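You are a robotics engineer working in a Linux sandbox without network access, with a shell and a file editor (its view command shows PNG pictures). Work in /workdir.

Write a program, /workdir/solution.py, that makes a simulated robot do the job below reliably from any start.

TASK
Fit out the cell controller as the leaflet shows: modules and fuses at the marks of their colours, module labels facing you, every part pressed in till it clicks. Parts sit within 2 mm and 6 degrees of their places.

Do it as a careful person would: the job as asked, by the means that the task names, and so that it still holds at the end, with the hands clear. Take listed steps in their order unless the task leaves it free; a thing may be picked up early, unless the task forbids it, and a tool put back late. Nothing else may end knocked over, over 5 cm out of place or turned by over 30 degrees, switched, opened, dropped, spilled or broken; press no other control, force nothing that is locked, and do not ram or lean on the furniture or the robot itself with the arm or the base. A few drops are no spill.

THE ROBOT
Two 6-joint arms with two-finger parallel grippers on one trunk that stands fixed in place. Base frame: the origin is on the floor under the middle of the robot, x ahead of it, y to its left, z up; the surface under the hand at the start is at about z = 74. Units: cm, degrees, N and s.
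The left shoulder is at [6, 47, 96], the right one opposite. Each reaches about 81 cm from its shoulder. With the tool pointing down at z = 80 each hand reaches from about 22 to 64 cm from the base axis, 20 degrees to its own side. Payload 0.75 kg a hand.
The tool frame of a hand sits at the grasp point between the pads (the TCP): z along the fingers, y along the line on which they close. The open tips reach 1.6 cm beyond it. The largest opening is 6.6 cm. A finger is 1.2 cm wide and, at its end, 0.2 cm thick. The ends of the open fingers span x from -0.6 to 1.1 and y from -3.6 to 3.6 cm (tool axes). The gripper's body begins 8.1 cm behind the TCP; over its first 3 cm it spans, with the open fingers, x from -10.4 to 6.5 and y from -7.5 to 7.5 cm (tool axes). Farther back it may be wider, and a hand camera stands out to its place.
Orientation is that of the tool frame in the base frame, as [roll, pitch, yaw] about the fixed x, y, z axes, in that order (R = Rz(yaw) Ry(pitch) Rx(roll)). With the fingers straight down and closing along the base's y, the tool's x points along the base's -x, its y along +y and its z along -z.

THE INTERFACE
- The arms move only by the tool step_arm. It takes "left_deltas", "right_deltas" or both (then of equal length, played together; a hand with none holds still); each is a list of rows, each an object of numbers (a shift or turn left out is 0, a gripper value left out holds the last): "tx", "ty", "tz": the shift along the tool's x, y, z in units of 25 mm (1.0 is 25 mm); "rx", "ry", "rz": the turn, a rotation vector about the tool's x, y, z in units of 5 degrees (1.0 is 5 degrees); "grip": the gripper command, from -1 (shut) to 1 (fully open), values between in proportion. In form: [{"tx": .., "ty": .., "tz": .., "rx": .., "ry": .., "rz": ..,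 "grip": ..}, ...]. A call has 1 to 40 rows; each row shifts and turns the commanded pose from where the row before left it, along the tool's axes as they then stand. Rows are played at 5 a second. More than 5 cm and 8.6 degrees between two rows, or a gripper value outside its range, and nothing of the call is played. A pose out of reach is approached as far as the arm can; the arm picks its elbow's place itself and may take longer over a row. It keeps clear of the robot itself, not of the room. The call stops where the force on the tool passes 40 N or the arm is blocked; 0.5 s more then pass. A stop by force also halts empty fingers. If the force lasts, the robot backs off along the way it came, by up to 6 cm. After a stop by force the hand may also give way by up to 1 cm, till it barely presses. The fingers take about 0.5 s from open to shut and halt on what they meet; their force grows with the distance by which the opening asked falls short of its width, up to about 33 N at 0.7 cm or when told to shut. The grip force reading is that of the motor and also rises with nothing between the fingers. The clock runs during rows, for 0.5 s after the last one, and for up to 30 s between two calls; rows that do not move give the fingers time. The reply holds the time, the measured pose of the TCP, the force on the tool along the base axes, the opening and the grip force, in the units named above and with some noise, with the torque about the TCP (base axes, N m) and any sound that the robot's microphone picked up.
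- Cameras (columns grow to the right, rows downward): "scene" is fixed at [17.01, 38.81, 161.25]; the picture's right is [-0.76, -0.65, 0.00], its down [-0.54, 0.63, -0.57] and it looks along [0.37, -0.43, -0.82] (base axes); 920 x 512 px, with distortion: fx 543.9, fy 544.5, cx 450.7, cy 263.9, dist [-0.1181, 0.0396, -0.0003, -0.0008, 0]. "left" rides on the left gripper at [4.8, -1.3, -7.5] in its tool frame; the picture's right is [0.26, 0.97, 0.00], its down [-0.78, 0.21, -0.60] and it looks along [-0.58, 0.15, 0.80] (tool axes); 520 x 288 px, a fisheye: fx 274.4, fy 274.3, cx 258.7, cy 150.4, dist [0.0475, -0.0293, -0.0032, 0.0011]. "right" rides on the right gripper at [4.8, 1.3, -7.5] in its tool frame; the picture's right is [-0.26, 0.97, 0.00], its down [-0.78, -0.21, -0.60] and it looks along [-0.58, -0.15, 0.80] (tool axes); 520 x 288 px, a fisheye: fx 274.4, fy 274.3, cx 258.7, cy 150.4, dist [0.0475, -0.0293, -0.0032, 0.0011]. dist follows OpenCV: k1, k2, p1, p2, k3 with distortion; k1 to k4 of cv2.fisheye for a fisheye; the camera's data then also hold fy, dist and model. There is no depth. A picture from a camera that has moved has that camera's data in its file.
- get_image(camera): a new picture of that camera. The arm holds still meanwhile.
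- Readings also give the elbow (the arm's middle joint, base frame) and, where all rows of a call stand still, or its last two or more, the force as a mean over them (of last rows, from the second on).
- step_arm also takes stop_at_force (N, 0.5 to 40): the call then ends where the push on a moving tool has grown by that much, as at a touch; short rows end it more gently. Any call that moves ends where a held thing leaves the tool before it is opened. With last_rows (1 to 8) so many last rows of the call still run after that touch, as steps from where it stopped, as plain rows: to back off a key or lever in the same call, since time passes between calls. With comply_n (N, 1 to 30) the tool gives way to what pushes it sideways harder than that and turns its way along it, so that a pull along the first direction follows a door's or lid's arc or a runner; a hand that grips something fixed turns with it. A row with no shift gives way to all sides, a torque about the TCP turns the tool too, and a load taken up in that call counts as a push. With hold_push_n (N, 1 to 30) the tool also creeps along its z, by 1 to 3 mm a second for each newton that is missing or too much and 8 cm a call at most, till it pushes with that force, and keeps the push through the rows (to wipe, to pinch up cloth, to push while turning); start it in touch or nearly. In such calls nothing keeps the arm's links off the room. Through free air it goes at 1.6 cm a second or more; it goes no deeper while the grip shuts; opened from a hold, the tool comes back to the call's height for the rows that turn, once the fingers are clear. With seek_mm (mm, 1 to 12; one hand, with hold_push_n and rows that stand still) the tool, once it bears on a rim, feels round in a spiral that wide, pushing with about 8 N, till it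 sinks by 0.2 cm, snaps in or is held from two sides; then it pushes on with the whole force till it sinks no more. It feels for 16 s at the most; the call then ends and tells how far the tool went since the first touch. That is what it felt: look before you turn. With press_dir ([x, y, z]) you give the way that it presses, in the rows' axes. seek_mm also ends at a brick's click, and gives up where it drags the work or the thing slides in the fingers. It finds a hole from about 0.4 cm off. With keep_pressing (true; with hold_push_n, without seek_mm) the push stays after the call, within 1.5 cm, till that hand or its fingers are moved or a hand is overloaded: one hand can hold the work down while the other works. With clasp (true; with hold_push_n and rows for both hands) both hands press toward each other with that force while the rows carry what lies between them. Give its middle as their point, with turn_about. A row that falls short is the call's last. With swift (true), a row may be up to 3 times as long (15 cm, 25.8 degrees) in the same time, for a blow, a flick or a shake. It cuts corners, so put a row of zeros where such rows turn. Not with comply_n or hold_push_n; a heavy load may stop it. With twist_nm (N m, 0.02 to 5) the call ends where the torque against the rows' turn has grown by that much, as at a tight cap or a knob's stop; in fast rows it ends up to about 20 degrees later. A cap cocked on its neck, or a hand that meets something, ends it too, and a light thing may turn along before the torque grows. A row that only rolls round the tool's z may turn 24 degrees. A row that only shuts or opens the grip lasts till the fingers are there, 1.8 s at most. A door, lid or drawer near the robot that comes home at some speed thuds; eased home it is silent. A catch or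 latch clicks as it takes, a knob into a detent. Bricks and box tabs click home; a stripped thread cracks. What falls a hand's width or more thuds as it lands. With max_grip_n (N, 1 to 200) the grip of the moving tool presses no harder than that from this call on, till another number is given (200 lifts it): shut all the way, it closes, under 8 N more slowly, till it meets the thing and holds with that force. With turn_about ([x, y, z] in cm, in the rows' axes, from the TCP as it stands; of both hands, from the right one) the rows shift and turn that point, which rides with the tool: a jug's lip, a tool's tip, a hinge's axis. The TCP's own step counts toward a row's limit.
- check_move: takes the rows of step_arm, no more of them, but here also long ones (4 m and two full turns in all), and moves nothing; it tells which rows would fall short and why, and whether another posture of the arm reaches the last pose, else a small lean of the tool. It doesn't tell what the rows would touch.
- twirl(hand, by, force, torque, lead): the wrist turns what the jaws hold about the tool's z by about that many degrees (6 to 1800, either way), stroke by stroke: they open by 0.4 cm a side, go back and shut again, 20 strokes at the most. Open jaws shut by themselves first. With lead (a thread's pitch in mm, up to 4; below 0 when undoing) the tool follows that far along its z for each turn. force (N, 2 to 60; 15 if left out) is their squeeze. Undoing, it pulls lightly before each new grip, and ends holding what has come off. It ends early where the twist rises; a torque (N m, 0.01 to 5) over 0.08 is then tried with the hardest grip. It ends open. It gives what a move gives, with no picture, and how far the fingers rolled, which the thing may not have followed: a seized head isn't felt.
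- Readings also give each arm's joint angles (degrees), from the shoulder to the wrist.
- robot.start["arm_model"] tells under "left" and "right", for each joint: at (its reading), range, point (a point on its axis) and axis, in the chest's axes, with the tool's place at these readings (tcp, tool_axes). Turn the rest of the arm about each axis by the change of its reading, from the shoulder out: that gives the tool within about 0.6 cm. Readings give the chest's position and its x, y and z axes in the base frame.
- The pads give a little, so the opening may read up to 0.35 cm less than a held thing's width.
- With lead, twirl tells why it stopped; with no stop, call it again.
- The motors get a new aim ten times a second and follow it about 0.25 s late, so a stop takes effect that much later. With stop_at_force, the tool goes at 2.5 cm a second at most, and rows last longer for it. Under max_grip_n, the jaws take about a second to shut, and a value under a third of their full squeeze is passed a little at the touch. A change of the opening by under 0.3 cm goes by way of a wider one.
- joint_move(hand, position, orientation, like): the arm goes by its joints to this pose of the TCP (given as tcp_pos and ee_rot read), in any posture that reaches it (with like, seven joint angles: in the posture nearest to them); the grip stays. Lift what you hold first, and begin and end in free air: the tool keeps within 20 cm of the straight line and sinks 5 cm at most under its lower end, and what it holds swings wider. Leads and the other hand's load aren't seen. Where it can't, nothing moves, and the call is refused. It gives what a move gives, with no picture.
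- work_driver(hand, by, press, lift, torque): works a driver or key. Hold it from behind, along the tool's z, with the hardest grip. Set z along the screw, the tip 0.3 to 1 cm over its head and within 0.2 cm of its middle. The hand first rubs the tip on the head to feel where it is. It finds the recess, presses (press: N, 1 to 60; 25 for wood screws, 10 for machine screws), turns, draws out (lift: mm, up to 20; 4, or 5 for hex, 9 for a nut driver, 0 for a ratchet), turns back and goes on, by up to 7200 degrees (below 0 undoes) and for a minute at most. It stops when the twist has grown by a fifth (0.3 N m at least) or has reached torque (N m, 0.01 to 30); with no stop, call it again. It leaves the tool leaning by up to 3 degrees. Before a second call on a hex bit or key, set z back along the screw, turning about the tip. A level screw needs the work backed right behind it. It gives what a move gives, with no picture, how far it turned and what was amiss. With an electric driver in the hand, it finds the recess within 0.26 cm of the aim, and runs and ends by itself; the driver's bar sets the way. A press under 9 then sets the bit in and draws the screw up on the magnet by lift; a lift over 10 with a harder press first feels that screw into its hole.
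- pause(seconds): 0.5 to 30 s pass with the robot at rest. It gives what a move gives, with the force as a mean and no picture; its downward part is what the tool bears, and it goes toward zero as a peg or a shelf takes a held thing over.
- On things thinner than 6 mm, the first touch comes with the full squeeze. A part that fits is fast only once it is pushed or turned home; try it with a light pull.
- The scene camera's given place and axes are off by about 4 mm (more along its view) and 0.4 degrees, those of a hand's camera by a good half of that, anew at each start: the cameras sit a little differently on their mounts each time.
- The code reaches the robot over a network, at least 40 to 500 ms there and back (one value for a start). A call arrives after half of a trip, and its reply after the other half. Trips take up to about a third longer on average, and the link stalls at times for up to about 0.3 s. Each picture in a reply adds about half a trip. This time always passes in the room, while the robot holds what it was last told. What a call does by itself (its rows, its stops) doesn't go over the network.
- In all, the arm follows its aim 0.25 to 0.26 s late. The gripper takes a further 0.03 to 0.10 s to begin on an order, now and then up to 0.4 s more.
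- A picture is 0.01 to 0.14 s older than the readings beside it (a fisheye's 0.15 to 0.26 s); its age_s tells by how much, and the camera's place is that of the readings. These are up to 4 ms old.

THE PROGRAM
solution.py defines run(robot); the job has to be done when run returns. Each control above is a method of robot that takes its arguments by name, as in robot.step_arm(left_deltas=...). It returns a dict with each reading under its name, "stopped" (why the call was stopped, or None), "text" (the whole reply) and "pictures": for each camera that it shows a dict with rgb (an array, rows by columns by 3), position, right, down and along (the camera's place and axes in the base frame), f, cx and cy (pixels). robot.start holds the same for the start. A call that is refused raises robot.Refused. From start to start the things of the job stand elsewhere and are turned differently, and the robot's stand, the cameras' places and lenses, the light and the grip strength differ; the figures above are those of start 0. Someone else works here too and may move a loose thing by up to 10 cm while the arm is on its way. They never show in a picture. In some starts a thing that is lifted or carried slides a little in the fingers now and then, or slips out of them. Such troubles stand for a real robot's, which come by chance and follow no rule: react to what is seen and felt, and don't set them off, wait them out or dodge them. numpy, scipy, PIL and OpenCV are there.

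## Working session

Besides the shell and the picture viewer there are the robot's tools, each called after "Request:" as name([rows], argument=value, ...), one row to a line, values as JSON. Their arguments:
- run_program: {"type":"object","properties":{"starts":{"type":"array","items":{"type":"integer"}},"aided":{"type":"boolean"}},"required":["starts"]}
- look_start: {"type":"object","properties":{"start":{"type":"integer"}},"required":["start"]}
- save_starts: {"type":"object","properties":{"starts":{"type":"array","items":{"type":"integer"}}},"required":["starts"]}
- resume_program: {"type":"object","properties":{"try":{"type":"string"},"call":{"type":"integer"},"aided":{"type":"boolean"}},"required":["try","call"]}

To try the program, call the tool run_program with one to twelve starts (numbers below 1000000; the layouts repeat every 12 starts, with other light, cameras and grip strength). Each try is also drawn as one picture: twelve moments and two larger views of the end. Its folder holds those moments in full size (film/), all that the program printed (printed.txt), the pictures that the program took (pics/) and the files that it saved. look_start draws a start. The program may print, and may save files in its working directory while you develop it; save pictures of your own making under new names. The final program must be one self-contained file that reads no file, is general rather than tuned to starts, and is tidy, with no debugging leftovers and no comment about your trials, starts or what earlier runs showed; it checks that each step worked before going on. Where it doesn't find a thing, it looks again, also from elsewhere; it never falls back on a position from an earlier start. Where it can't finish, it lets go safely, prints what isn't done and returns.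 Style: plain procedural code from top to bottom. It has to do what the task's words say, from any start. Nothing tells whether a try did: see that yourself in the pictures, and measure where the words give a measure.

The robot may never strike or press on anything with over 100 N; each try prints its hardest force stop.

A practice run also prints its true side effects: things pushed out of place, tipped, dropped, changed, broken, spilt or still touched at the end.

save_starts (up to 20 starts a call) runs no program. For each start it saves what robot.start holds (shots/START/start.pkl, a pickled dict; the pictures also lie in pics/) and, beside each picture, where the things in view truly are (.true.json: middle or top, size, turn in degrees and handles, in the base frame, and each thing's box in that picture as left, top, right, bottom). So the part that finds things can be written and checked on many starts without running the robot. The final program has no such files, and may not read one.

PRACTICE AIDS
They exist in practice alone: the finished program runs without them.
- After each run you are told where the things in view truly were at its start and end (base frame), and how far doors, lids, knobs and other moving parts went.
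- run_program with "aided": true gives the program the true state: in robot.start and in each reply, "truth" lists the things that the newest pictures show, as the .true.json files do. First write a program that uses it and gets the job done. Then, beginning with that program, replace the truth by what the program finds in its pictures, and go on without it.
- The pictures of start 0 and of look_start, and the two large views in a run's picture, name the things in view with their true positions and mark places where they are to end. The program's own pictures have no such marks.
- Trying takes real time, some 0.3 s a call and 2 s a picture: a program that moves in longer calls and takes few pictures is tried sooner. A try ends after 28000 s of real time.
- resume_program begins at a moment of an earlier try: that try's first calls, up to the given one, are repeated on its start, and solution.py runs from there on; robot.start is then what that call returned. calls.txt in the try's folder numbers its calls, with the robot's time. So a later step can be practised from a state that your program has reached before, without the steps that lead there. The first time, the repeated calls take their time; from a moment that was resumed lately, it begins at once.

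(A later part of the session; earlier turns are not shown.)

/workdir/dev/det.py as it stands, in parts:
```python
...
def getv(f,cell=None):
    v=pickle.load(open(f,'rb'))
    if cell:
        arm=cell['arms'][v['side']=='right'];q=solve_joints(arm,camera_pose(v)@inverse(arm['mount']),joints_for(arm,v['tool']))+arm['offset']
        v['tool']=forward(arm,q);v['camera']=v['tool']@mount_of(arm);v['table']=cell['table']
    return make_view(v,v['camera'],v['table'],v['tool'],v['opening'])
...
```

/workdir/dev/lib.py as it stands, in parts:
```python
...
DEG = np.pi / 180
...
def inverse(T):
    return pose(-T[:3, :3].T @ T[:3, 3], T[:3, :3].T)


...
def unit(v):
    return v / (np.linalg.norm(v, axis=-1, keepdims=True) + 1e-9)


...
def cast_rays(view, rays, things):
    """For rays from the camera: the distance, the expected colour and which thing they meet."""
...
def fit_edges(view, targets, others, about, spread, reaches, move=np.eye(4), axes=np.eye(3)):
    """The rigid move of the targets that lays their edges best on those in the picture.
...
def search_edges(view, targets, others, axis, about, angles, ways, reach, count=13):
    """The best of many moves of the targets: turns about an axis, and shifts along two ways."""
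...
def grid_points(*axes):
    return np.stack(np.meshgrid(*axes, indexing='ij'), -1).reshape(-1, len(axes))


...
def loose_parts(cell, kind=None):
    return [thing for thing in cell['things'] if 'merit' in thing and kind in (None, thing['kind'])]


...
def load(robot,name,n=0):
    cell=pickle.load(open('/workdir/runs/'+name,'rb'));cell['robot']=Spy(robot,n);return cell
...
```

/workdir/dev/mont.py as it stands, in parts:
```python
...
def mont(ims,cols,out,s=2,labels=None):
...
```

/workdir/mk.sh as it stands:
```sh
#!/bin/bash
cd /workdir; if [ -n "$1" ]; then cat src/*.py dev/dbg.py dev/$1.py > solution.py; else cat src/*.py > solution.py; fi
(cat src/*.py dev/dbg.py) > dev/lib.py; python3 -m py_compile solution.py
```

```bash
cd /workdir; cat src/h_handle.py src/i_insert.py
```

```text
# ---------------------------------------------------------------- picking up and setting down

SAFE_HEIGHT = 8.0       # over the bench, where the fingertips pass above every loose part


def review_neighbours(cell, view, part):
    """Measures the loose things round a part anew, so that all of them share the errors of one view."""
    for thing in loose_parts(cell):
        if thing is not part and np.linalg.norm(middle_of(thing) - middle_of(part)) < 10:
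            others = [other for other in cell['things'] if other is not thing]
            again = refit(view, thing, others, reaches=(8, 5, 3, 2))
            if again['quality'] > 0.7 and again['count'] > 40:
                thing['pose'] = again['pose']


def spot_part(cell, view, part):
    """Tells whether a view from close by shows a loose part about where it was known to be."""
    others = [thing for thing in cell['things'] if thing is not part]
    move = search_edges(view, [part], others, Z, middle_of(part), np.arange(-8, 9, 4) * DEG, (X, Y), 1.0, 17)[1]
    again = refit(view, moved([part], move)[0], others)
    if again['quality'] > 0.65:
        part['pose'] = again['pose']
        review_neighbours(cell, view, part)
        return True
    forget(cell, part)
    note_parts(cell, view, [part['kind']], near=middle_of(part))
    return False


def squared(in_hand, kind):
    """A part's pose in the hand once the pads lie flat on two of its faces."""
    middle = SIZE[kind][2] / 2 * Z
    normal = in_hand[:3, abs(in_hand[1, :3]).argmax()]
    centre = apply(in_hand, middle)
    return nudged(in_hand, np.r_[-centre[1] * Y, np.cross(normal * np.sign(normal[1]), Y)], centre)


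def lift(cell, arm, height, pace=1.5, back=0.0):
    """Takes the hand up from a touch. Since a touch may linger, nothing is learnt from that."""
    goal = shifted(tool_of(arm), height * Z - back * X)
    glide(cell, arm, straight(arm, joints_of(arm), goal, 0.7), pace, learn=False)


def pick(cell, part, plan):
    """Takes a loose part as planned. Tells whether the hand holds it."""
    arm, grasp, width = plan['arm'], plan['grasp'], plan['width']
    tool = part['pose'] @ grasp
    tip = apply(tool, TIP)[2]
    over = apply(part['pose'], box_points(part['kind']))[:, 2].max() + 1.3 - tip
    bring_out(cell, arm)
    arm['grip'] = min(width + 3.0, 6.6) / 3.3 - 1
    hover = shifted(tool, max(over + 0.7, cell['table'] + SAFE_HEIGHT - tip) * Z)
    travel(cell, arm, joints_for(arm, hover))
    if not spot_part(cell, look(cell, arm), part):
        return False
    tool = part['pose'] @ grasp
    gap = widest_gap(cell, arm, tool, width, [part])
    if not gap or joint_room(arm, joints_for(arm, tool)) < 2 * DEG:
        return False
    arm['grip'] = min(width + 2 * gap, 6.6) / 3.3 - 1
    settle(cell, arm, shifted(tool, over * Z), 0.1 + 0.15 * gap, 0.4)
    glide(cell, arm, straight(arm, joints_of(arm), tool), 0.8, learn=False)
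    if tool_of(arm)[2, 3] < tool[2, 3] + 0.6:
        settle(cell, arm, tool, 0.3, 0.2, 2)
        before = tool_of(arm)
        set_opening(cell, arm, 0, 4)
        if width - 0.5 < arm['opening'] < width + 0.2:
            part['in_hand'] = squared(inverse(before) @ part['pose'], part['kind'])
            forget(cell, part)
            arm['held'], part['width'] = part, width
            lift(cell, arm, 3.0, 0.8)
            return True
        set_opening(cell, arm, width + 2 * gap)
    lift(cell, arm, over + 1)
    return False


def measure_hold(cell, arm, view):
    """Measures how the held part lies in the fingers, where it may have slid. Gives the fit."""
    part, tool = arm['held'], tool_of(arm)
    part['pose'], tip, axes = tool @ part['in_hand'], apply(tool, TIP), tool[:3, :3]
    closing, sight = axes[:, 1], unit(tip - view['camera'][:3, 3])
    ways = closing, unit(np.cross(closing, sight))
    spread = np.array([0.25, 0.15, 0.25, 1.0 * DEG, 2.0 * DEG, 1.0 * DEG])

    def fit_near(move, looseness):
        angles = np.array([0, -3, 3]) * DEG
        move = search_edges(view, moved([part], move), [], closing, tip, angles, ways, 0.4, 17)[1] @ move
        return fit_edges(view, [part], cell['things'], tip, spread * looseness, (4, 3, 2, 2), move, axes)

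    fits = [fit_edges(view, [part], cell['things'], tip, spread, (8, 5, 3, 2, 2), axes=axes), fit_near(np.eye(4), 1)]
    fit = max(fits, key=lambda each: each['share'])
    if fit['share'] < 0.75:
        move = search_edges(view, [part], [], closing, tip, np.arange(-32, 33, 4) * DEG, axes.T[::2], 1.2, 21)[1]
        slid = fit_near(move, [3, 1, 3, 1, 6, 1])
        if slid['share'] > max(0.8, fit['share'] + 0.15) and slid['count'] > fit['count']:
            fit = slid
    if fit['share'] > 0.5:
        depth = (apply(fit['move'], tip) - tip) @ sight
        end_on = abs(part['pose'][:3, 2] @ sight) > 0.93        # such a view hardly tells how near the part is
        part['pose'] = shifted(fit['move'] @ part['pose'], end_on * (np.clip(depth, -0.12, 0.12) - depth) * sight)
        part['in_hand'] = inverse(tool) @ part['pose']
    return fit


def carry_over(cell, arm, goal):
    """Carries the held part to a pose in free air."""
    travel(cell, arm, joints_for(arm, goal @ inverse(arm['held']['in_hand'])))


def measure_seat(cell, arm, view, job):
    """Where a seat lies as this view shows it."""
    fixed = [thing for thing in cell['things'] if 'merit' not in thing]
    others = loose_parts(cell) + [arm['held']] * bool(arm['held'])
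    seat = cell['plate']['pose'] @ job['seat']
    move = search_edges(view, fixed, others, Z, seat[:3, 3], [0.0], (X, Y), 1.0, 17)[1]
    fit = fit_edges(view, fixed, others, seat[:3, 3], [0.5, 0.5, 0.3] + [0.5 * DEG] * 3, (8, 5, 3, 2, 2), move)
    move = fit['move'] if fit['share'] > 0.4 else np.eye(4)
    hosts = [thing for thing in fixed if thing['kind'] == job['host']]
    if hosts:
        others += moved([thing for thing in fixed if thing is not hosts[0]], move)
        spread = [0.07, 0.07, 0.04] + [0.5 * DEG] * 3
        fit = fit_edges(view, moved(hosts, move), others, apply(move, seat[:3, 3]), spread, (4, 3, 2))
        move = fit['move'] @ move if fit['share'] > 0.5 else move
    return move @ seat


# ---------------------------------------------------------------- inserting

def entry_pose(arm, kind, seat, tilt, beyond, depth):
    """A part's pose on its way into a socket, with the corner of its foot that is nearest the shoulder going first.

    `tilt` is the share of the full tilt, `beyond` how far that corner is aimed past the socket's two walls,
    and `depth` how far below the rim.
    """
    way, foot = np.array([-1, -arm['sign'], 0]), np.array([*FEET[kind], 0])
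    lean = np.clip(0.26 / foot[:2], 4 * DEG, 9 * DEG)
    rotation = turn(np.array([-way[1] * lean[1], way[0] * lean[0], 0]), tilt)
    return seat @ pose(way * (foot / 2 + 0.05 + beyond) + (DEPTHS[kind] - depth) * Z, rotation) @ pose(-way * foot / 2)


def move_part(cell, arm, goal, pace, learn=False):
    """Takes the held part straight to a pose."""
    glide(cell, arm, straight(arm, joints_of(arm), goal @ inverse(arm['held']['in_hand'])), pace, learn=learn)


def held_pose(arm):
    return tool_of(arm) @ arm['held']['in_hand']


def sunk(arm, seat):
    """How far the lowest corner of the held part's foot is below the rim."""
    kind = arm['held']['kind']
    corners = grid_points([-0.5, 0.5], [-0.5, 0.5], [0]) * [*FEET[kind], 0]
    return DEPTHS[kind] - apply(inverse(seat) @ held_pose(arm), corners)[:, 2].min()


def enter(cell, arm, seat, inside):
    """Sets a corner of the foot into the socket, draws it against the walls and rights the part."""
    kind = arm['held']['kind']
    near = entry_pose(arm, kind, seat, 1, -inside, -0.5)
    for _ in range(3):
        move_part(cell, arm, near, 0.8, learn=True)
        if np.hypot(*difference(held_pose(arm), near)[:2]) < 0.17:
            break
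    move_part(cell, arm, entry_pose(arm, kind, seat, 1, -inside, 0.45), 0.3)
    touch = sunk(arm, seat)
    for tilt, beyond, depth in ((0.85, 0.15, 0.75), (0.7, 0.35, 0.85), (0.55, 0.55, 0.9)):
        move_part(cell, arm, entry_pose(arm, kind, seat, tilt, beyond, depth), 0.2)
        if sunk(arm, seat) > max(touch + 0.25, 0.3):
            break
    move_part(cell, arm, entry_pose(arm, kind, seat, 0, beyond / 2, 0.85), 0.25)
    move_part(cell, arm, entry_pose(arm, kind, seat, 0, -0.05, 0.9), 0.25)
    if kind == 'fibre' and sunk(arm, seat) > 0.4:
        move_part(cell, arm, entry_pose(arm, kind, seat, 0, -0.05, 2.0), 0.3)


def press(cell, arm):
    """Presses the fingertips straight down, and once more and harder if nothing clicks."""
    rest = arm['command'].copy()
    lever = jacobian(arm, joints_of(arm), apply(tool_of(arm), TIP))[2] / 100
    for force in (13, 22):
        play(cell, arm, rest - np.outer([0.25, 0.5, 0.75, 1, 1, 1, 0.6, 0.3, 0], force * lever / STIFFNESS))
        if cell['sounds'][-1:] == ['snap'] or cell['sounds'][-2:] == ['snap', 'pop']:
            return


def let_go(cell, arm, gap, thing):
    """Opens the fingers where the held part stands, notes it as `thing` and takes the hand up."""
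    part = arm['held']
    glide(cell, arm, [joints_of(arm)], 0.5, learn=False)
    top = apply(held_pose(arm), box_points(part['kind']))[:, 2].max()
    arm['held'] = None
    cell['things'].append(thing)
    set_opening(cell, arm, part['width'] + 2 * gap)
    lift(cell, arm, top + 2.5 - apply(tool_of(arm), TIP)[2], 0.8)


def grip_suits(cell, arm, job):
    """Whether the part, as it lies in the fingers now, can be brought into its seat."""
    part = arm['held']
    seat = shifted(cell['plate']['pose'] @ job['seat'], (DEPTHS[job['kind']] - 0.6) * Z)
    q = joints_for(arm, seat @ inverse(part['in_hand']))
    return joint_room(arm, q) > 2 * DEG and clearance(cell, arm, q, part['width']) > -0.05


def insert(cell, arm, job, gap):
    """Puts the held part into its seat, presses it home and lets go. Tells whether it is in.

    A transceiver is let go half way down its cage, since the arm cannot follow it to the end.
    """
    kind, seat = job['kind'], cell['plate']['pose'] @ job['seat']
    carry_over(cell, arm, entry_pose(arm, kind, seat, 1, -0.25, -1.8))
    for attempt, inside in enumerate((0.25, 0.3, 0.4, 0.15)):
        move_part(cell, arm, entry_pose(arm, kind, seat, 1, -inside, -1.1), 0.8, learn=True)
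        view = look(cell, arm)
        seen = measure_hold(cell, arm, view)['share'] > 0.5
        seat = measure_seat(cell, arm, view, job)
        if not (seen or attempt == 0) or not grip_suits(cell, arm, job):
            return False
        cell['sounds'] = []
        enter(cell, arm, seat, inside)
        if kind == 'fibre':
            home = sunk(arm, seat) > 0.8
        else:
            press(cell, arm)
            home = 'snap' in cell['sounds'] and sunk(arm, seat) > (0.3 if job['host'] else -0.2)
        if home and np.hypot(*difference(held_pose(arm), seat)[:2]) < 0.65:
            job['part'] = dict(kind=kind, pose=cell['plate']['pose'] @ job['seat'])
            job['doubt'] = 30.0 if kind == 'fibre' else 0.0
            let_go(cell, arm, gap, job['part'])
            return True
        lift(cell, arm, max(0, sunk(arm, seat)) + 1.8, 0.5)
    return False


def set_down(cell, arm, goal, gap):
    """Stands the held part on the bench."""
    carry_over(cell, arm, shifted(goal, 1.8 * Z))
    measure_hold(cell, arm, look(cell, arm))
    move_part(cell, arm, shifted(goal, 0.7 * Z), 0.8, learn=True)
    move_part(cell, arm, shifted(goal, -0.45 * Z), 0.3)
    let_go(cell, arm, gap, dict(arm['held'], pose=pose([*held_pose(arm)[:2, 3], goal[2, 3]], goal[:3, :3])))


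def put_aside(cell, arm):
    """Sets the held part down on the free place that the arm reaches best."""
    part = arm['held']
    stages, costs = staging_poses(cell, part, True)
    tools = stages @ inverse(part['in_hand'])
    costs = costs + posture_costs(cell, arm, tools) + 5 * (stages[:, 2, 2] < 0.9)
    for i in np.argsort(costs)[:min(40, np.isfinite(costs).sum())]:
        gap = widest_gap(cell, arm, tools[i], part['width'], [part])
        if gap:
            return set_down(cell, arm, stages[i], gap)
    low = pose(stages[0][:3, 3], held_pose(arm)[:3, :3])
    hanging = np.vstack([apply(low, box_points(part['kind'])), apply(low @ inverse(part['in_hand']), FINGER_POINTS)])
    set_down(cell, arm, shifted(low, (cell['table'] + 0.3 - hanging[:, 2].min()) * Z), 0.7)


# ---------------------------------------------------------------- pressing from above

NOSE = np.array([0.1, 0, 1.55])     # where the shut fingers touch, in the tool frame


def plan_press(cell, job):
    """The arm and the tool's pose on a part for pressing it home; on a module, in front of what it carries."""
    module = job['kind'] in MODULES
    spot = np.array([-2.55 * module, 0, SIZE[job['kind']][2]])
    rotations = [leaning(pitch * DEG, heading * DEG)
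                 for pitch in range(40 if module else 15, 61, 5) for heading in range(-60, 61, 15)]
    grasps = np.array([pose(spot - R @ NOSE, R) for R in rotations])
    tools = cell['plate']['pose'] @ job['seat'] @ grasps
    costs = np.array([posture_costs(cell, arm, tools) + 0.5 * (arm is not cell['out']) for arm in cell['arms']])
    for i in np.argsort(costs, axis=None)[:np.isfinite(costs).sum()]:
        arm, tool = cell['arms'][i // len(tools)], tools[i % len(tools)]
        if clearance(cell, arm, joints_for(arm, shifted(tool, 0.8 * Z)), 0.1) > 0.3:
            return arm, grasps[i % len(tools)]
    raise RuntimeError('no arm can press the ' + job['name'])


def press_home(cell, job):
    """Presses on a part in its seat with the shut fingers, no harder than it takes to make it click."""
    arm, grasp = plan_press(cell, job)
    back = 1.0 * (job['kind'] in MODULES)
    bring_out(cell, arm)
    arm['grip'] = -0.97
    travel(cell, arm, joints_for(arm, shifted(cell['plate']['pose'] @ job['seat'] @ grasp, 3.2 * Z - 0.7 * back * X)))
    for _ in range(3):
        tool = measure_seat(cell, arm, look(cell, arm), job) @ grasp
        if back:
            glide(cell, arm, straight(arm, joints_of(arm), shifted(tool, 1.3 * Z - 0.5 * X)), 1.0)
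        settle(cell, arm, shifted(tool, 1.0 * Z - 0.1 * back * X), 0.15, 0.4)
        glide(cell, arm, straight(arm, joints_of(arm), shifted(tool, -0.05 * Z)), 0.3, learn=False)
        miss = apply(tool_of(arm), NOSE) - apply(tool, NOSE)
        on_it = np.hypot(*miss[:2]) < 0.6 and miss[2] < 1.0
        if on_it and 'snap' not in cell['sounds']:
            press(cell, arm)
        lift(cell, arm, 3.2, 0.8, back)
        if on_it or cell['sounds']:
            return


def unlatched(cell):
    """How many of the parts in their seats have not clicked in, or have come unlatched since."""
    return sum(job['part'] is not None for job in cell['jobs']) - cell['latched']


def suspect(cell, job, own):
    """Spreads the doubt that a pop raises over the part that was worked on (`own`) and those round it.

    A push on a plug or a transceiver unlatches its module, and a touch may unlatch a neighbour.
    """
    for other in cell['jobs']:
        away = np.linalg.norm((other['seat'] - job['seat'])[:2, 3])
        if other is job:
            other['doubt'] += own
        elif other['kind'] == job['host']:
            other['doubt'] += 10
        elif other['part']:
            other['doubt'] += (1 if other['kind'] in MODULES else 0.15) / (1 + (away / 5) ** 2)


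def secure(cell, accepted, presses):
    """Presses the most doubtful part, again and again, till only `accepted` parts are unlatched."""
    fitted = [job for job in cell['jobs'] if job['part']]
    for _ in range(presses):
        if unlatched(cell) <= accepted or not fitted:
            break
        job = max(fitted, key=lambda each: each['doubt'])
        cell['sounds'] = []
        job['doubt'] *= 0.25
        press_home(cell, job)
        if cell['sounds']:
            job['doubt'] *= 0.02
        if cell['sounds'].count('pop') > cell['sounds'].count('snap') or job['host'] and 'pop' in cell['sounds']:
            suspect(cell, job, 0 if job['host'] else 3)
    for job in fitted if unlatched(cell) <= 0 else ():
        job['doubt'] = 0.0
```

```bash
cd /workdir; cat src/j_main.py; cat dev/dbg.py dev/tr.py dev/dr.py dev/drops.py dev/det.py
```

```text
# ---------------------------------------------------------------- the job

KINDS = ('power', 'network', 'drive', 'safety', 'holder', 'fibre', 'relay', 'plug', 'red', 'blue')


def take_stock(cell):
    """Calibrates both arms and lets each look over its half of the bench."""
    for arm in cell['arms'][::-1]:
        calibrate(cell, arm)
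    for arm in cell['arms']:
        survey(cell, arm, KINDS)
    del cell['zones']['unseen']
    fence_leaflet(cell)


def lacking(cell, kind):
    """Whether fewer parts of a kind are known to lie about than are still to be fitted."""
    kinds = PALE if kind in PALE else [kind]
    return (sum(len(loose_parts(cell, each)) for each in kinds)
            < sum(job['kind'] in kinds and job['part'] is None for job in cell['jobs']))


def search(cell, kind):
    """Looks for a missing part, standing or fallen: where it was last, and then all over the bench."""
    near = cell.get('last_place', cell['plate']['pose'][:3, 3]) * [1, 1, 0] + (cell['table'] + 2) * Z
    arms = sorted(cell['arms'], key=lambda arm: np.linalg.norm(arm['shoulder'] - near))
    spots = [(arm, near + step) for arm in arms for step in (-3 * X, 7 * Y - 8 * X, -7 * Y - 8 * X)]
    spots += [(arm, spot) for shift in (0, 5) for arm in arms for spot in survey_spots(cell, arm, shift)]
    for arm, spot in spots:
        view = look_at(cell, arm, spot, 28) if lacking(cell, kind) else None
        for fallen in (False, True) if view else ():
            kinds = ['holder'] * (kind == 'fibre' and not fallen) + [kind]
            for part in note_parts(cell, view, kinds, fallen) if lacking(cell, kind) else ():
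                close = look_at(cell, arm, middle_of(part), 22) if part['quality'] < 0.8 or fallen else None
                if close:
                    spot_part(cell, close, part)
    fence_leaflet(cell)


def choose(cell, job):
    """The next part to move, and the plan for it.

    That is the part which is easiest to bring to the job's seat, unless a small part stands
    behind the backplane: the modules would bar the way to it, so it is fetched forward first.
    """
    plate = cell['plate']['pose']
    built = dict(cell, things=[], zones=dict(cell['zones'], modules=zone(plate, [0, -11.8, 0, 7.3, 11.8, 10])))
    for later in cell['jobs'][:len(MODULES) - 1:-1] if job['kind'] in MODULES else ():
        for part in loose_parts(cell, later['kind']):
            barred = apply(inverse(plate), middle_of(part))[0] > 3 and not within_reach(built, part)
            plan = barred and plan_move(cell, part, plate @ later['seat'], direct=False)
            if plan:
                return plan, part
    plans = [(plan_move(cell, part, plate @ job['seat']), part) for part in loose_parts(cell, job['kind'])]
    return min(((plan, part) for plan, part in plans if plan), key=lambda pair: pair[0]['cost'], default=(None, None))


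def recover(cell):
    """After a stop: draws the hand up, and sets down what it still holds."""
    arm = cell['out']
    if arm is None:
        return
    if arm['held']:
        cell['last_place'] = held_pose(arm)[:3, 3]
    lift(cell, arm, 5.0, 0.8)
    anchor(cell, arm)
    if arm['held'] and abs(arm['opening'] - arm['held']['width']) < 0.6:
        put_aside(cell, arm)
    arm['held'] = None


def fit_part(cell, job):
    """Brings a part to its seat, in as many legs and attempts as that takes."""
    stopped, searches, accepted = False, 0, max(0, unlatched(cell))
    for _ in range(12):
        try:
            if stopped:
                recover(cell)
            stopped = False
            if job['part'] is not None:
                suspect(cell, job, 0.4 if job['kind'] in MODULES else 0.1)
                return secure(cell, accepted, 10)
            if lacking(cell, job['kind']) and searches < 4:
                search(cell, job['kind'])
                searches += 1 + 2 * lacking(cell, job['kind'])
            plan, part = choose(cell, job)
            if plan is None and searches >= 4:
                return
            if plan is None:
                for part in loose_parts(cell, job['kind']):
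                    forget(cell, part)
                continue
            cell['last_place'] = middle_of(part)
            if not pick(cell, part, plan):
                continue
            if not plan['final']:
                set_down(cell, plan['arm'], plan['goal'], plan['gaps'][1])
            elif not insert(cell, plan['arm'], job, plan['gaps'][1]):
                put_aside(cell, plan['arm'])
        except (RuntimeError, cell['robot'].Refused) as error:
            print('%s: %s' % (job['name'], error))
            stopped = True
    if stopped:
        recover(cell)


def work(cell):
    """Fits the parts in the leaflet's order, and comes back once to those that did not go in."""
    for job in cell['jobs'] * 2:
        hosts = [other['part'] for other in cell['jobs'] if other['kind'] == job['host']]
        if job['part'] is None and all(hosts):
            fit_part(cell, job)
    secure(cell, 0, 40)


def withdraw(cell):
    """Leaves the hands empty and clear of the work."""
    try:
        if cell['out'] and cell['out']['held']:
            recover(cell)
        if cell['out']:
            park(cell, cell['out'])
    except (RuntimeError, cell['robot'].Refused) as error:
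        print('while withdrawing:', error)


def run(robot):
    cell = make_cell(robot)
    try:
        open_cell(cell)
        take_stock(cell)
        work(cell)
    except (RuntimeError, robot.Refused) as error:
        print('gave up:', error)
    withdraw(cell)
    for job in cell['jobs']:
        if job['part'] is None:
            print('not fitted:', job['name'])
    if unlatched(cell) > 0:
        print('parts in their seats that were not heard to click:', unlatched(cell))


import pickle,time,sys
np.set_printoptions(linewidth=200,suppress=True,precision=2)
OUT=[None]
def P(*a):
    if OUT[0] is None: OUT[0]=open('out.txt','a')
    print(' '.join(map(str,a)).replace('np.float64','').replace('array','').replace('step_arm ',''),file=OUT[0],flush=True)
VIEWS=[]
def overlay(view,targets,others=(),s=2):
    im=cv2.resize(np.ascontiguousarray(view['rgb'][:,:,::-1]),None,fx=s,fy=s,interpolation=cv2.INTER_CUBIC)
    if len(targets):
        for u in visible_edges(view,list(targets),list(others),side=0.4)['pixels']: cv2.circle(im,tuple(np.rint((u+.5)*s-.5).astype(int)),1 if s>2 else 0,(255,0,255),-1)
    return im
def slim(view): return {k:v for k,v in view.items() if isinstance(k,str) and k not in('image','open','labels')}
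def dump(cell,name):
    pickle.dump({k:v for k,v in cell.items() if k!='robot'},open(name,'wb'))
def wrap(name,after):
    f=globals()[name]
    def g(*a,**k):
        t=time.process_time();r=f(*a,**k);after(r,time.process_time()-t,*a,**k);return r
    globals()[name]=g
NCALL=[0];CAP=[1100];LAST={}
class Spy:
    def __init__(s,r,n=0): s.r=r;s.start=r.start;s.Refused=r.Refused;NCALL[0]=n
    def __getattr__(s,k):
        def f(**kw):
            r=getattr(s.r,k)(**kw);NCALL[0]+=1
            if NCALL[0]>CAP[0]: raise ValueError('cap')
            if r.get('truth'): LAST['truth']=r['truth']
            if 'time_s' in r: LAST['t']=r['time_s']
            extra=[l for l in r['text'].split('\n') if l and not l.startswith(('time_s','left_','right_','chest','left joints','right joints'))]
            if extra and k!='get_image': P('  #',NCALL[0],k,' | '.join(extra)[:400])
            return r
        return f
def load(robot,name,n=0):
    cell=pickle.load(open('/workdir/runs/'+name,'rb'));cell['robot']=Spy(robot,n);return cell
def tpose(t): return pose([*t['centre'][:2],t['foot_top_z'][0]],turn(Z,(t['yaw']+90)*DEG))
def stock(cell):
    return '; '.join(f"{t['kind']} {t['pose'][0,3]:.1f} {t['pose'][1,3]:.1f} {yaw_of(t['pose'])/DEG:.0f} q{t['quality']:.2f} n{t['count']}" for t in sorted(loose_parts(cell),key=lambda t:t['kind']))
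def save(view,name,targets=(),others=()):
    cv2.imwrite(name+'.png',overlay(view,targets,others));pickle.dump(slim(view),open(name+'.pkl','wb'))
def d6(A,B): return difference(A,B)/[.1,.1,.1,DEG,DEG,DEG]
def true_of(part):
    m=middle_of(part);L=[t for t in LAST.get('truth',[]) if np.linalg.norm(t['centre']-m)<1.5]
    if not L: return ''
    t=min(L,key=lambda t:np.linalg.norm(t['centre']-m));return f"true-est {(t['centre']-m)*10} tilt {t.get('tilt')}/{lean_of(part['pose'])/DEG:.0f}"
def trace():
    def corner(arm,seat):
        k=arm['held']['kind'];return d6(held_pose(arm),seat)
    S={}
    def mp(r,t,cell,arm,goal,pace,learn=False):
        if 'seat' in S and arm['held']:
            k=arm['held']['kind'];way=np.array([-1,-arm['sign'],0]);c=way*[*FEET[k],0]/2;w=apply(S['seat'],c+way*.05+DEPTHS[k]*Z)
            P('  mv',NCALL[0],'aim',((apply(goal,c)-w)*10*(way+Z)).round(1),'at',((apply(held_pose(arm),c)-w)*10*(way+Z)).round(1),'rot',d6(held_pose(arm),S['seat'])[3:].round(1),'F',arm['force'])
    wrap('move_part',mp)
    def ms(r,t,cell,arm,view,job):
        S['seat']=r;P(' seat',NCALL[0],d6(r,cell['plate']['pose']@job['seat']));mv=r@inverse(cell['plate']['pose']@job['seat'])
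        save(view,f's{NCALL[0]}',[arm['held']]*bool(arm['held'])+moved([t for t in cell['things'] if 'merit' not in t],mv))
    wrap('measure_seat',ms)
    mh=measure_hold
    def mh2(cell,arm,view):
        old=arm['held']['in_hand'];view['prior']=(arm['side'],arm['held']['kind'],old,arm['opening']);f=mh(cell,arm,view);T=tool_of(arm);P(' hold',NCALL[0],round(f['share'],2),f['count'],d6(T@arm['held']['in_hand'],T@old),true_of(arm['held']));return f
    globals()['measure_hold']=mh2
    wrap('choose',lambda r,t,cell,job:(S.pop('seat',0),dump(cell,f'cell{NCALL[0]}.pkl'),P('CHOOSE',NCALL[0],LAST.get('t'),time.strftime('%H:%M'),job['name'],round(t,1),r[0] and (r[0]['arm']['side'],r[0]['final'],round(np.arccos(min(1,-(r[1]['pose']@r[0]['grasp'])[2,2]))/DEG),float(r[0]['width']),np.array(r[0]['gaps']),apply(r[0]['grasp'],TIP),r[1]['pose'][:3,3],r[0]['goal'][:3,3],round(r[0]['cost'],1)))))
    wrap('pick',lambda r,t,cell,part,plan:P(' pick',NCALL[0],r,plan['arm']['opening'],r and apply(inverse(part['in_hand']),TIP)))
    wrap('spot_part',lambda r,t,cell,view,part:P(' spot',NCALL[0],r,part['pose'][:3,3],round(yaw_of(part['pose'])/DEG,1),round(t,1)))
    lg=let_go
    def lg2(cell,arm,gap,thing):
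        if 'seat' in S:
            P(' seated',d6(held_pose(arm),S['seat']))
            if SEATED:
                v=look(cell,arm);v['tool']=tool_of(arm);v['opening']=arm['opening'];v['part']=dict(arm['held'],pose=held_pose(arm));v['seat']=S['seat'];save(v,f'z{NCALL[0]}_'+arm['held']['kind'])
        lg(cell,arm,gap,thing)
    globals()['let_go']=lg2
    wrap('insert',lambda r,t,cell,arm,job,gap:(S.pop('seat',0),P('RESULT',job['name'],r,cell['sounds'],unlatched(cell))))
    wrap('press_home',lambda r,t,cell,job:P('REPRESS',NCALL[0],job['name'],cell['sounds'],unlatched(cell)))
    wrap('search',lambda r,t,cell,kind:P('SEARCH',NCALL[0],kind,round(t),lacking(cell,kind),[(p['pose'][:3,3],p['pose'][2,:3],round(p['quality'],2)) for p in loose_parts(cell,kind)]))
    wrap('take_stock',lambda r,t,cell:P('STOCK',NCALL[0],round(t),cell['plate']['pose'][:3,3],[a['offset']/DEG for a in cell['arms']],stock(cell)))
    wrap('press',lambda r,t,cell,arm:P('  press',NCALL[0],arm['held'] and 'seat' in S and d6(held_pose(arm),S['seat']),'q1',(arm['read'][1]/DEG).round(1)))
    wrap('grip_suits',lambda r,t,cell,arm,job:r or P(' UNSUITED'))
    wrap('set_down',lambda r,t,cell,arm,goal,gap:P(' down',NCALL[0],cell['things'][-1]['pose'][:3,3]))
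    def lk(v,t,cell,arm=None):
        v['truth']=LAST.get('truth');v['n']=NCALL[0]
        if arm: v['tool']=tool_of(arm);v['opening']=arm['opening'];v['side']=arm['side']
        if sys._getframe(2).f_code.co_name in('look_at','pick'): pickle.dump(slim(v),open(f'v{NCALL[0]}.pkl','wb'))
    wrap('look',lk)
    gl=glide
    def gl2(cell,arm,path,pace=3.5,learn=True):
        rec=dict(n=NCALL[0],side=arm['side'],start=arm['read'].copy(),goal=reachable(arm,np.array(path))[-1]-arm['offset'],sag=arm['sag'].copy(),play=arm['play'].copy(),h0=arm['heading'].copy(),c0=arm['command'].copy(),pace=pace,learn=learn,held=arm['held'] and arm['held']['kind'])
        gl(cell,arm,path,pace,learn);rec.update(h=arm['heading'].copy(),c=arm['command'].copy(),end=arm['read'].copy());pickle.dump(rec,open('glides.pkl','ab'))
    globals()['glide']=gl2
    wrap('withdraw',lambda r,t,cell:(dump(cell,'end.pkl'),P('END',NCALL[0],LAST.get('t'),[j['name'] for j in cell['jobs'] if not j['part']],unlatched(cell))))
    rc=recover
    def rc2(cell): P('RECOVER',NCALL[0]);dump(cell,f'stop{NCALL[0]}.pkl');rc(cell)
    globals()['recover']=rc2
    mc=make_cell
    globals()['make_cell']=lambda robot:mc(Spy(robot))
SEATED=False
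def getview(run,n,side,cell,opening):
    import json,glob
    f=glob.glob(f'/workdir/runs/{run}/pics/*_{side}.png');f=sorted(f)[n] if n<0 else [x for x in f if int(x.split('/')[-1].split('_')[0])==n][0];j=json.load(open(f[:-3]+'json'));p=dict(j,rgb=cv2.imread(f)[:,:,::-1].copy())
    arm=cell['arms'][side=='right'];arm['read']=solve_joints(arm,camera_pose(p)@inverse(arm['mount']),arm['read']);T=tool_of(arm)
    return make_view(p,T@mount_of(arm),cell['table'],T,opening)
trace()
trace()
import random
FUSE=[None]
play0=play
def play(cell,arm,commands):
    if FUSE[0] is not None and arm['held']:
        if len(commands)>=FUSE[0]:
            n=FUSE[0];FUSE[0]=None
            if n>0: play0(cell,arm,commands[:n])
            P('DROP',NCALL[0],arm['held']['kind'],held_pose(arm)[:3,3])
            arm['grip']=min(1,arm['held']['width']/3.3-1+.35)
            try: play0(cell,arm,[arm['command']]*3)
            except RuntimeError: pass
            arm['opening']=0
            raise RuntimeError('test drop')
        FUSE[0]-=len(commands)
    play0(cell,arm,commands)
def drop_now(cell,arm):
    FUSE[0]=0;play(cell,arm,[arm['command']])
def run(robot):
    cell=make_cell(robot);open_cell(cell);take_stock(cell)
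    seed=int(abs(robot.start['left_tcp_pos'][0]*1000+robot.start['right_tcp_pos'][1]*100));random.seed(seed)
    flow=int(seed%2);P('FLOW',flow)
    keep=set(MODULES) if flow==0 else set(random.sample(MODULES,2))
    for job in cell['jobs']:
        if job['kind'] in keep: fit_part(cell,job);continue
        if flow and job['kind'] not in MODULES+('relay','red','blue'): continue
        try:
            for _ in range(5):
                plan,part=choose(cell,job)
                if not plan: break
                if not pick(cell,part,plan): continue
                arm=plan['arm']
                if not plan['final']: set_down(cell,arm,plan['goal'],plan['gaps'][1]);continue
                seat=cell['plate']['pose']@job['seat']
                goal=entry_pose(arm,job['kind'],seat,1,-.25,-1.8)
                if random.random()<.5:
                    goal=shifted(goal,np.array([-random.uniform(0,9),random.uniform(-3,3),0]));goal[2,3]=max(goal[2,3],cell['table']+random.uniform(4,7))
                    if clearance(cell,arm,joints_for(arm,goal@inverse(part['in_hand'])),part['width'],load=part)<.3: goal[2,3]=cell['table']+11
                carry_over(cell,arm,goal);drop_now(cell,arm)
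        except RuntimeError as e:
            P('ERR',e);recover(cell);near=cell['last_place']*[1,1,0]+(cell['table']+3)*Z;arm=cell['out'];n0=NCALL[0]
            for step in(-1*X,7*Y-6*X,-7*Y-6*X): look_at(cell,arm,near+step,26)
            P('VIEWS',n0,NCALL[0],job['kind'],near)
    withdraw(cell)
from det import *
def cases(prefix='024'):
    out=[]
    for d in sorted(glob.glob(f'/workdir/runs/{prefix}_*')):
        run=d.split('/')[-1];L=open(d+'/out.txt').read().split('\n');prev=[]
        for l in L:
            m=re.match(r'VIEWS (\d+) (\d+) (\w+) \[(.*)\]',l)
            if m:
                n0,n1,k=int(m[1]),int(m[2]),m[3];near=np.array(m[4].split(),float)
                fs=[f for f in sorted(glob.glob(d+'/v*.pkl'),key=num) if n0<num(f)<=n1]
                old=[f for f in sorted(glob.glob(d+'/v*.pkl'),key=num) if num(f)<=n0]
                seen=[t['centre'] for f in old for t in pickle.load(open(f,'rb'))['truth'] or []]
                T=[t for f in fs for t in pickle.load(open(f,'rb'))['truth'] or [] if NAME.get(t['name'].split()[0],t['name'].split()[0])==('fuse' if k in('red','blue') else k) and min(np.linalg.norm(np.array(seen)-t['centre'],axis=1))>.5]
                stop=max((f for f in glob.glob(d+'/stop*.pkl') if num(f)<=n0),key=num)
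                t=min(T,key=lambda t:np.linalg.norm((t['centre']-near)[:2])) if T else None
                out.append(dict(run=run,kind=k,near=near,views=fs,cell=stop,truth=t))
    return out
if __name__=='__main__':
    C=cases();pickle.dump(C,open('drops.pkl','wb'));from mont import mont;ims=[];lab=[]
    for i,c in enumerate(C):
        if not c['truth']: print(i,c['run'],c['kind'],'not in view');continue
        best=None
        for f in c['views']:
            v=getv(f);p=np.array(c['truth']['centre']);px=project(v,p+grid_points([-1,1],[-1,1],[0]));o=read_pixels(v['open'],px).mean();u=px.mean(0)
            sc=o-np.linalg.norm(u-[260,120])/1000
            if best is None or sc>best[0]: best=sc,v,u
        h=60 if c['kind'] in MODULES else 40
        ims.append(cv2.resize(cv2.getRectSubPix(np.ascontiguousarray(best[1]['rgb'][:,:,::-1]),(2*h,2*h),tuple(map(float,best[2]))),(130,130),interpolation=cv2.INTER_CUBIC));lab.append(f"{i} {c['kind'][:3]} t{c['truth']['tilt']}")
    mont(ims,12,'/workdir/v/a.png',1,lab);print(len(C))
from lib import *
import glob,sys,re
from multiprocessing import Pool
NAME={'terminal':'plug','plug-in':'fuse'}
def getv(f,cell=None):
    v=pickle.load(open(f,'rb'))
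    if cell:
        arm=cell['arms'][v['side']=='right'];q=solve_joints(arm,camera_pose(v)@inverse(arm['mount']),joints_for(arm,v['tool']))+arm['offset']
        v['tool']=forward(arm,q);v['camera']=v['tool']@mount_of(arm);v['table']=cell['table']
    return make_view(v,v['camera'],v['table'],v['tool'],v['opening'])
def num(f): return int(re.findall(r'(\d+)\.pkl',f)[0])
def firstcell(run): return pickle.load(open(min(glob.glob(f'/workdir/runs/{run}/cell*.pkl'),key=num),'rb'))
def truths(v,bias=0):
    out=[]
    for t in v['truth'] or []:
        k=t['name'].split()[0];k=NAME.get(k,k)
        if k in SIZE or k=='fuse':
            out.append(dict(kind='red' if k=='fuse' else k,fuse=k=='fuse',tilt=t['tilt'],centre=np.array(t['centre']),pose=pose([*t['centre'][:2],t['foot_top_z'][0]-74+v['table']],turn(Z,(t['yaw']+90)*DEG))))
    return out
def survey_files(run):
    n=int(re.search(r'STOCK (\d+)',open(f'/workdir/runs/{run}/out.txt').read()).group(1))
    return [f for f in sorted(glob.glob(f'/workdir/runs/{run}/v*.pkl'),key=num) if 20<num(f)<=n]
def one(run):
    cell=firstcell(run);res=[]
    for f in survey_files(run):
        v=getv(f,cell);T=truths(v);found={}
        hold=[t for t in cell['things'] if t['kind']=='holder']
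        for k in KINDS:
            if k!='holder': found[k]=find_parts(v,k,[cell['plate']]+hold)
        used=set()
        for t in T:
            ks=['red','blue'] if t['fuse'] else ['power'] if t['kind']=='input' else [t['kind']]
            m=[p for k in ks for p in found[k] if np.linalg.norm((p['pose']-t['pose'])[:2,3])<1.6]
            used|={id(p) for p in m}
            pts=apply(t['pose'],box_points(t['kind']));o=v['camera'][:3,3]
            vis=((read_pixels(v['open'],project(v,pts))>.99)&(cast_rays(v,unit(pts-o),[t]+[x for x in T if x is not t])[2]<=0)).mean()
            d=np.linalg.norm(middle_of(t)-o)
            if m:
                p=max(m,key=lambda p:p['quality']);dy=wrapped(yaw_of(p['pose'])-yaw_of(t['pose']))
                if t['kind'] not in MODULES: dy=wrapped(2*dy)/2
                res.append((run,num(f),t['kind'],'ok' if abs(dy)<10*DEG else 'yaw',vis,d,p['quality'],p['brightness'],t['pose'][:2,3]))
            else: res.append((run,num(f),t['kind'],'miss',vis,d,0,0,t['pose'][:2,3]))
        res+=[(run,num(f),k,'false',1,0,p['quality'],p['brightness'],p['pose'][:2,3]) for k in found for p in found[k] if id(p) not in used]
    return res
if __name__=='__main__':
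    runs=sys.argv[1:] or [f'023_start{i}' for i in range(12,24)]
    R=sum(Pool(2).map(one,runs),[]);pickle.dump(R,open('det.pkl','wb'))
    for k in SIZE:
        G=[r for r in R if r[2]==k];V=[r for r in G if r[3]!='false' and r[4]>.8 and r[5]<38]
        if V: print(k,'visible',len(V),'miss',sum(r[3]=='miss' for r in V),'yaw',sum(r[3]=='yaw' for r in G),'false',sum(r[3]=='false' for r in G),'q',np.percentile([r[6] for r in V if r[3]=='ok'],[5,25,50]),'misses by run',[sum(r[3]=='miss' for r in V if r[0]==x) for x in runs])
```

```bash
cd /workdir; ./mk.sh tr; cd dev; cat mont.py; cat > perch.py <<'EOF'
from det import *
def rays_of(view, pixels):
    flat = cv2.fisheye.undistortPoints(pixels[None].astype(float), np.array([[view['f'], 0, view['cx']], [0, view['fy'], view['cy']], [0, 0, 1]]), np.array(view['dist'], float))[0]
    return unit(np.c_[flat, np.ones(len(flat))]) @ view['camera'][:3, :3].T
SL,SC=0.3,0.08
def looks_of(rgb):
    r, g, b = np.moveaxis(rgb, -1, 0)
    top = np.maximum(np.maximum(r, g), b) + 25
    return np.stack([np.log(top) / SL, (r - g) / top / (SC*1.41), (r + g - 2 * b) / top / (SC*2.45)], -1).astype('f4')
def align(cell, view):
    fixed = [t for t in cell['things'] if 'merit' not in t]
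    about = cell['plate']['pose'][:3, 3]
    move = search_edges(view, fixed, [], Z, about, [0.0], (X, Y), 1.0, 17)[1]
    fit = fit_edges(view, fixed, loose_parts(cell), about, [0.5, 0.5, 0.3] + [0.5 * DEG] * 3, (8, 5, 3, 2, 2), move)
    if fit['share'] > 0.4: view['camera'] = inverse(fit['move']) @ view['camera']
    return fit['share']
def compare(view, things):
    rows, columns = view['open'].shape
    pixels = grid_points(np.arange(0.5, rows, 2), np.arange(0.5, columns, 2))[:, ::-1]
    cast = [cast_rays(view, rays, things) for rays in np.array_split(rays_of(view, pixels), 20)]
    depth, colour = (cv2.resize(np.concatenate([c[i] for c in cast]).reshape(rows // 2, columns // 2, -1).astype('f4'), (columns, rows), interpolation=cv2.INTER_NEAREST) for i in (0, 1))
    view['render']=abs(colour)
    seen, expected, near = looks_of(view['image']), looks_of(abs(colour)), np.ones((5, 5))
    off = np.maximum(np.maximum(cv2.erode(expected, near) - seen, seen - cv2.dilate(expected, near)), 0)
    view['seen'] = np.dstack([seen, np.log1p((off * off).sum(2))])
    view['depth'] = cv2.dilate(depth, near) * view['open']
if __name__=='__main__':
    from mont import mont
    C=pickle.load(open('drops.pkl','rb'));ims=[];lab=[]
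    for i in map(int,sys.argv[1:]):
        c=C[i];cell=pickle.load(open(c['cell'],'rb'));v=getv(c['views'][0]);t=time.time();s=align(cell,v);t1=time.time();compare(v,cell['things']);print(s,t1-t,time.time()-t1)
        ims+=[np.clip(v['image'][...,::-1],0,255).astype('u1'),np.clip(v['render'][...,::-1],0,255).astype('u1'),cv2.applyColorMap(np.clip(v['seen'][...,3]*v['open']*80,0,255).astype('u1'),cv2.COLORMAP_INFERNO)];lab+=[str(i)]*3
    mont(ims,3,'/workdir/v/a.png',1,lab)
EOF
rm -f ../v/a.png; python3 perch.py 0 45 52 72
```

```text
import sys,cv2,numpy as np
def mont(ims,cols,out,s=2,labels=None):
    h=max(i.shape[0] for i in ims); w=max(i.shape[1] for i in ims)
    L=[]
    for k,i in enumerate(ims):
        c=np.zeros((h,w,3),np.uint8); c[:i.shape[0],:i.shape[1]]=i
        if s!=1: c=cv2.resize(c,None,fx=s,fy=s,interpolation=cv2.INTER_CUBIC)
        if labels: cv2.putText(c,str(labels[k]),(4,16),0,.5,(0,255,255),1)
        L.append(c)
    while len(L)%cols: L.append(L[0]*0)
    cv2.imwrite(out,np.vstack([np.hstack(L[i:i+cols]) for i in range(0,len(L),cols)]))
if __name__=='__main__':
    cols=int(sys.argv[1]); s=float(sys.argv[2]); fs=sys.argv[3:]
    ims=[cv2.imread(f[:-1] if f.endswith('r') else f) for f in fs]
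    ims=[i[::-1,::-1] if f.endswith('r') else i for i,f in zip(ims,fs)]
    mont(ims,cols,'/workdir/v/a.png',s,[f.split('/')[-1] for f in fs])
0.9114583333333334 0.4994363784790039 0.06767606735229492
0.7804090419806243 0.34142374992370605 0.06751465797424316
0.9201312910284464 0.3229391574859619 0.06236839294433594
0.8609625668449198 0.3134799003601074 0.06484007835388184
```

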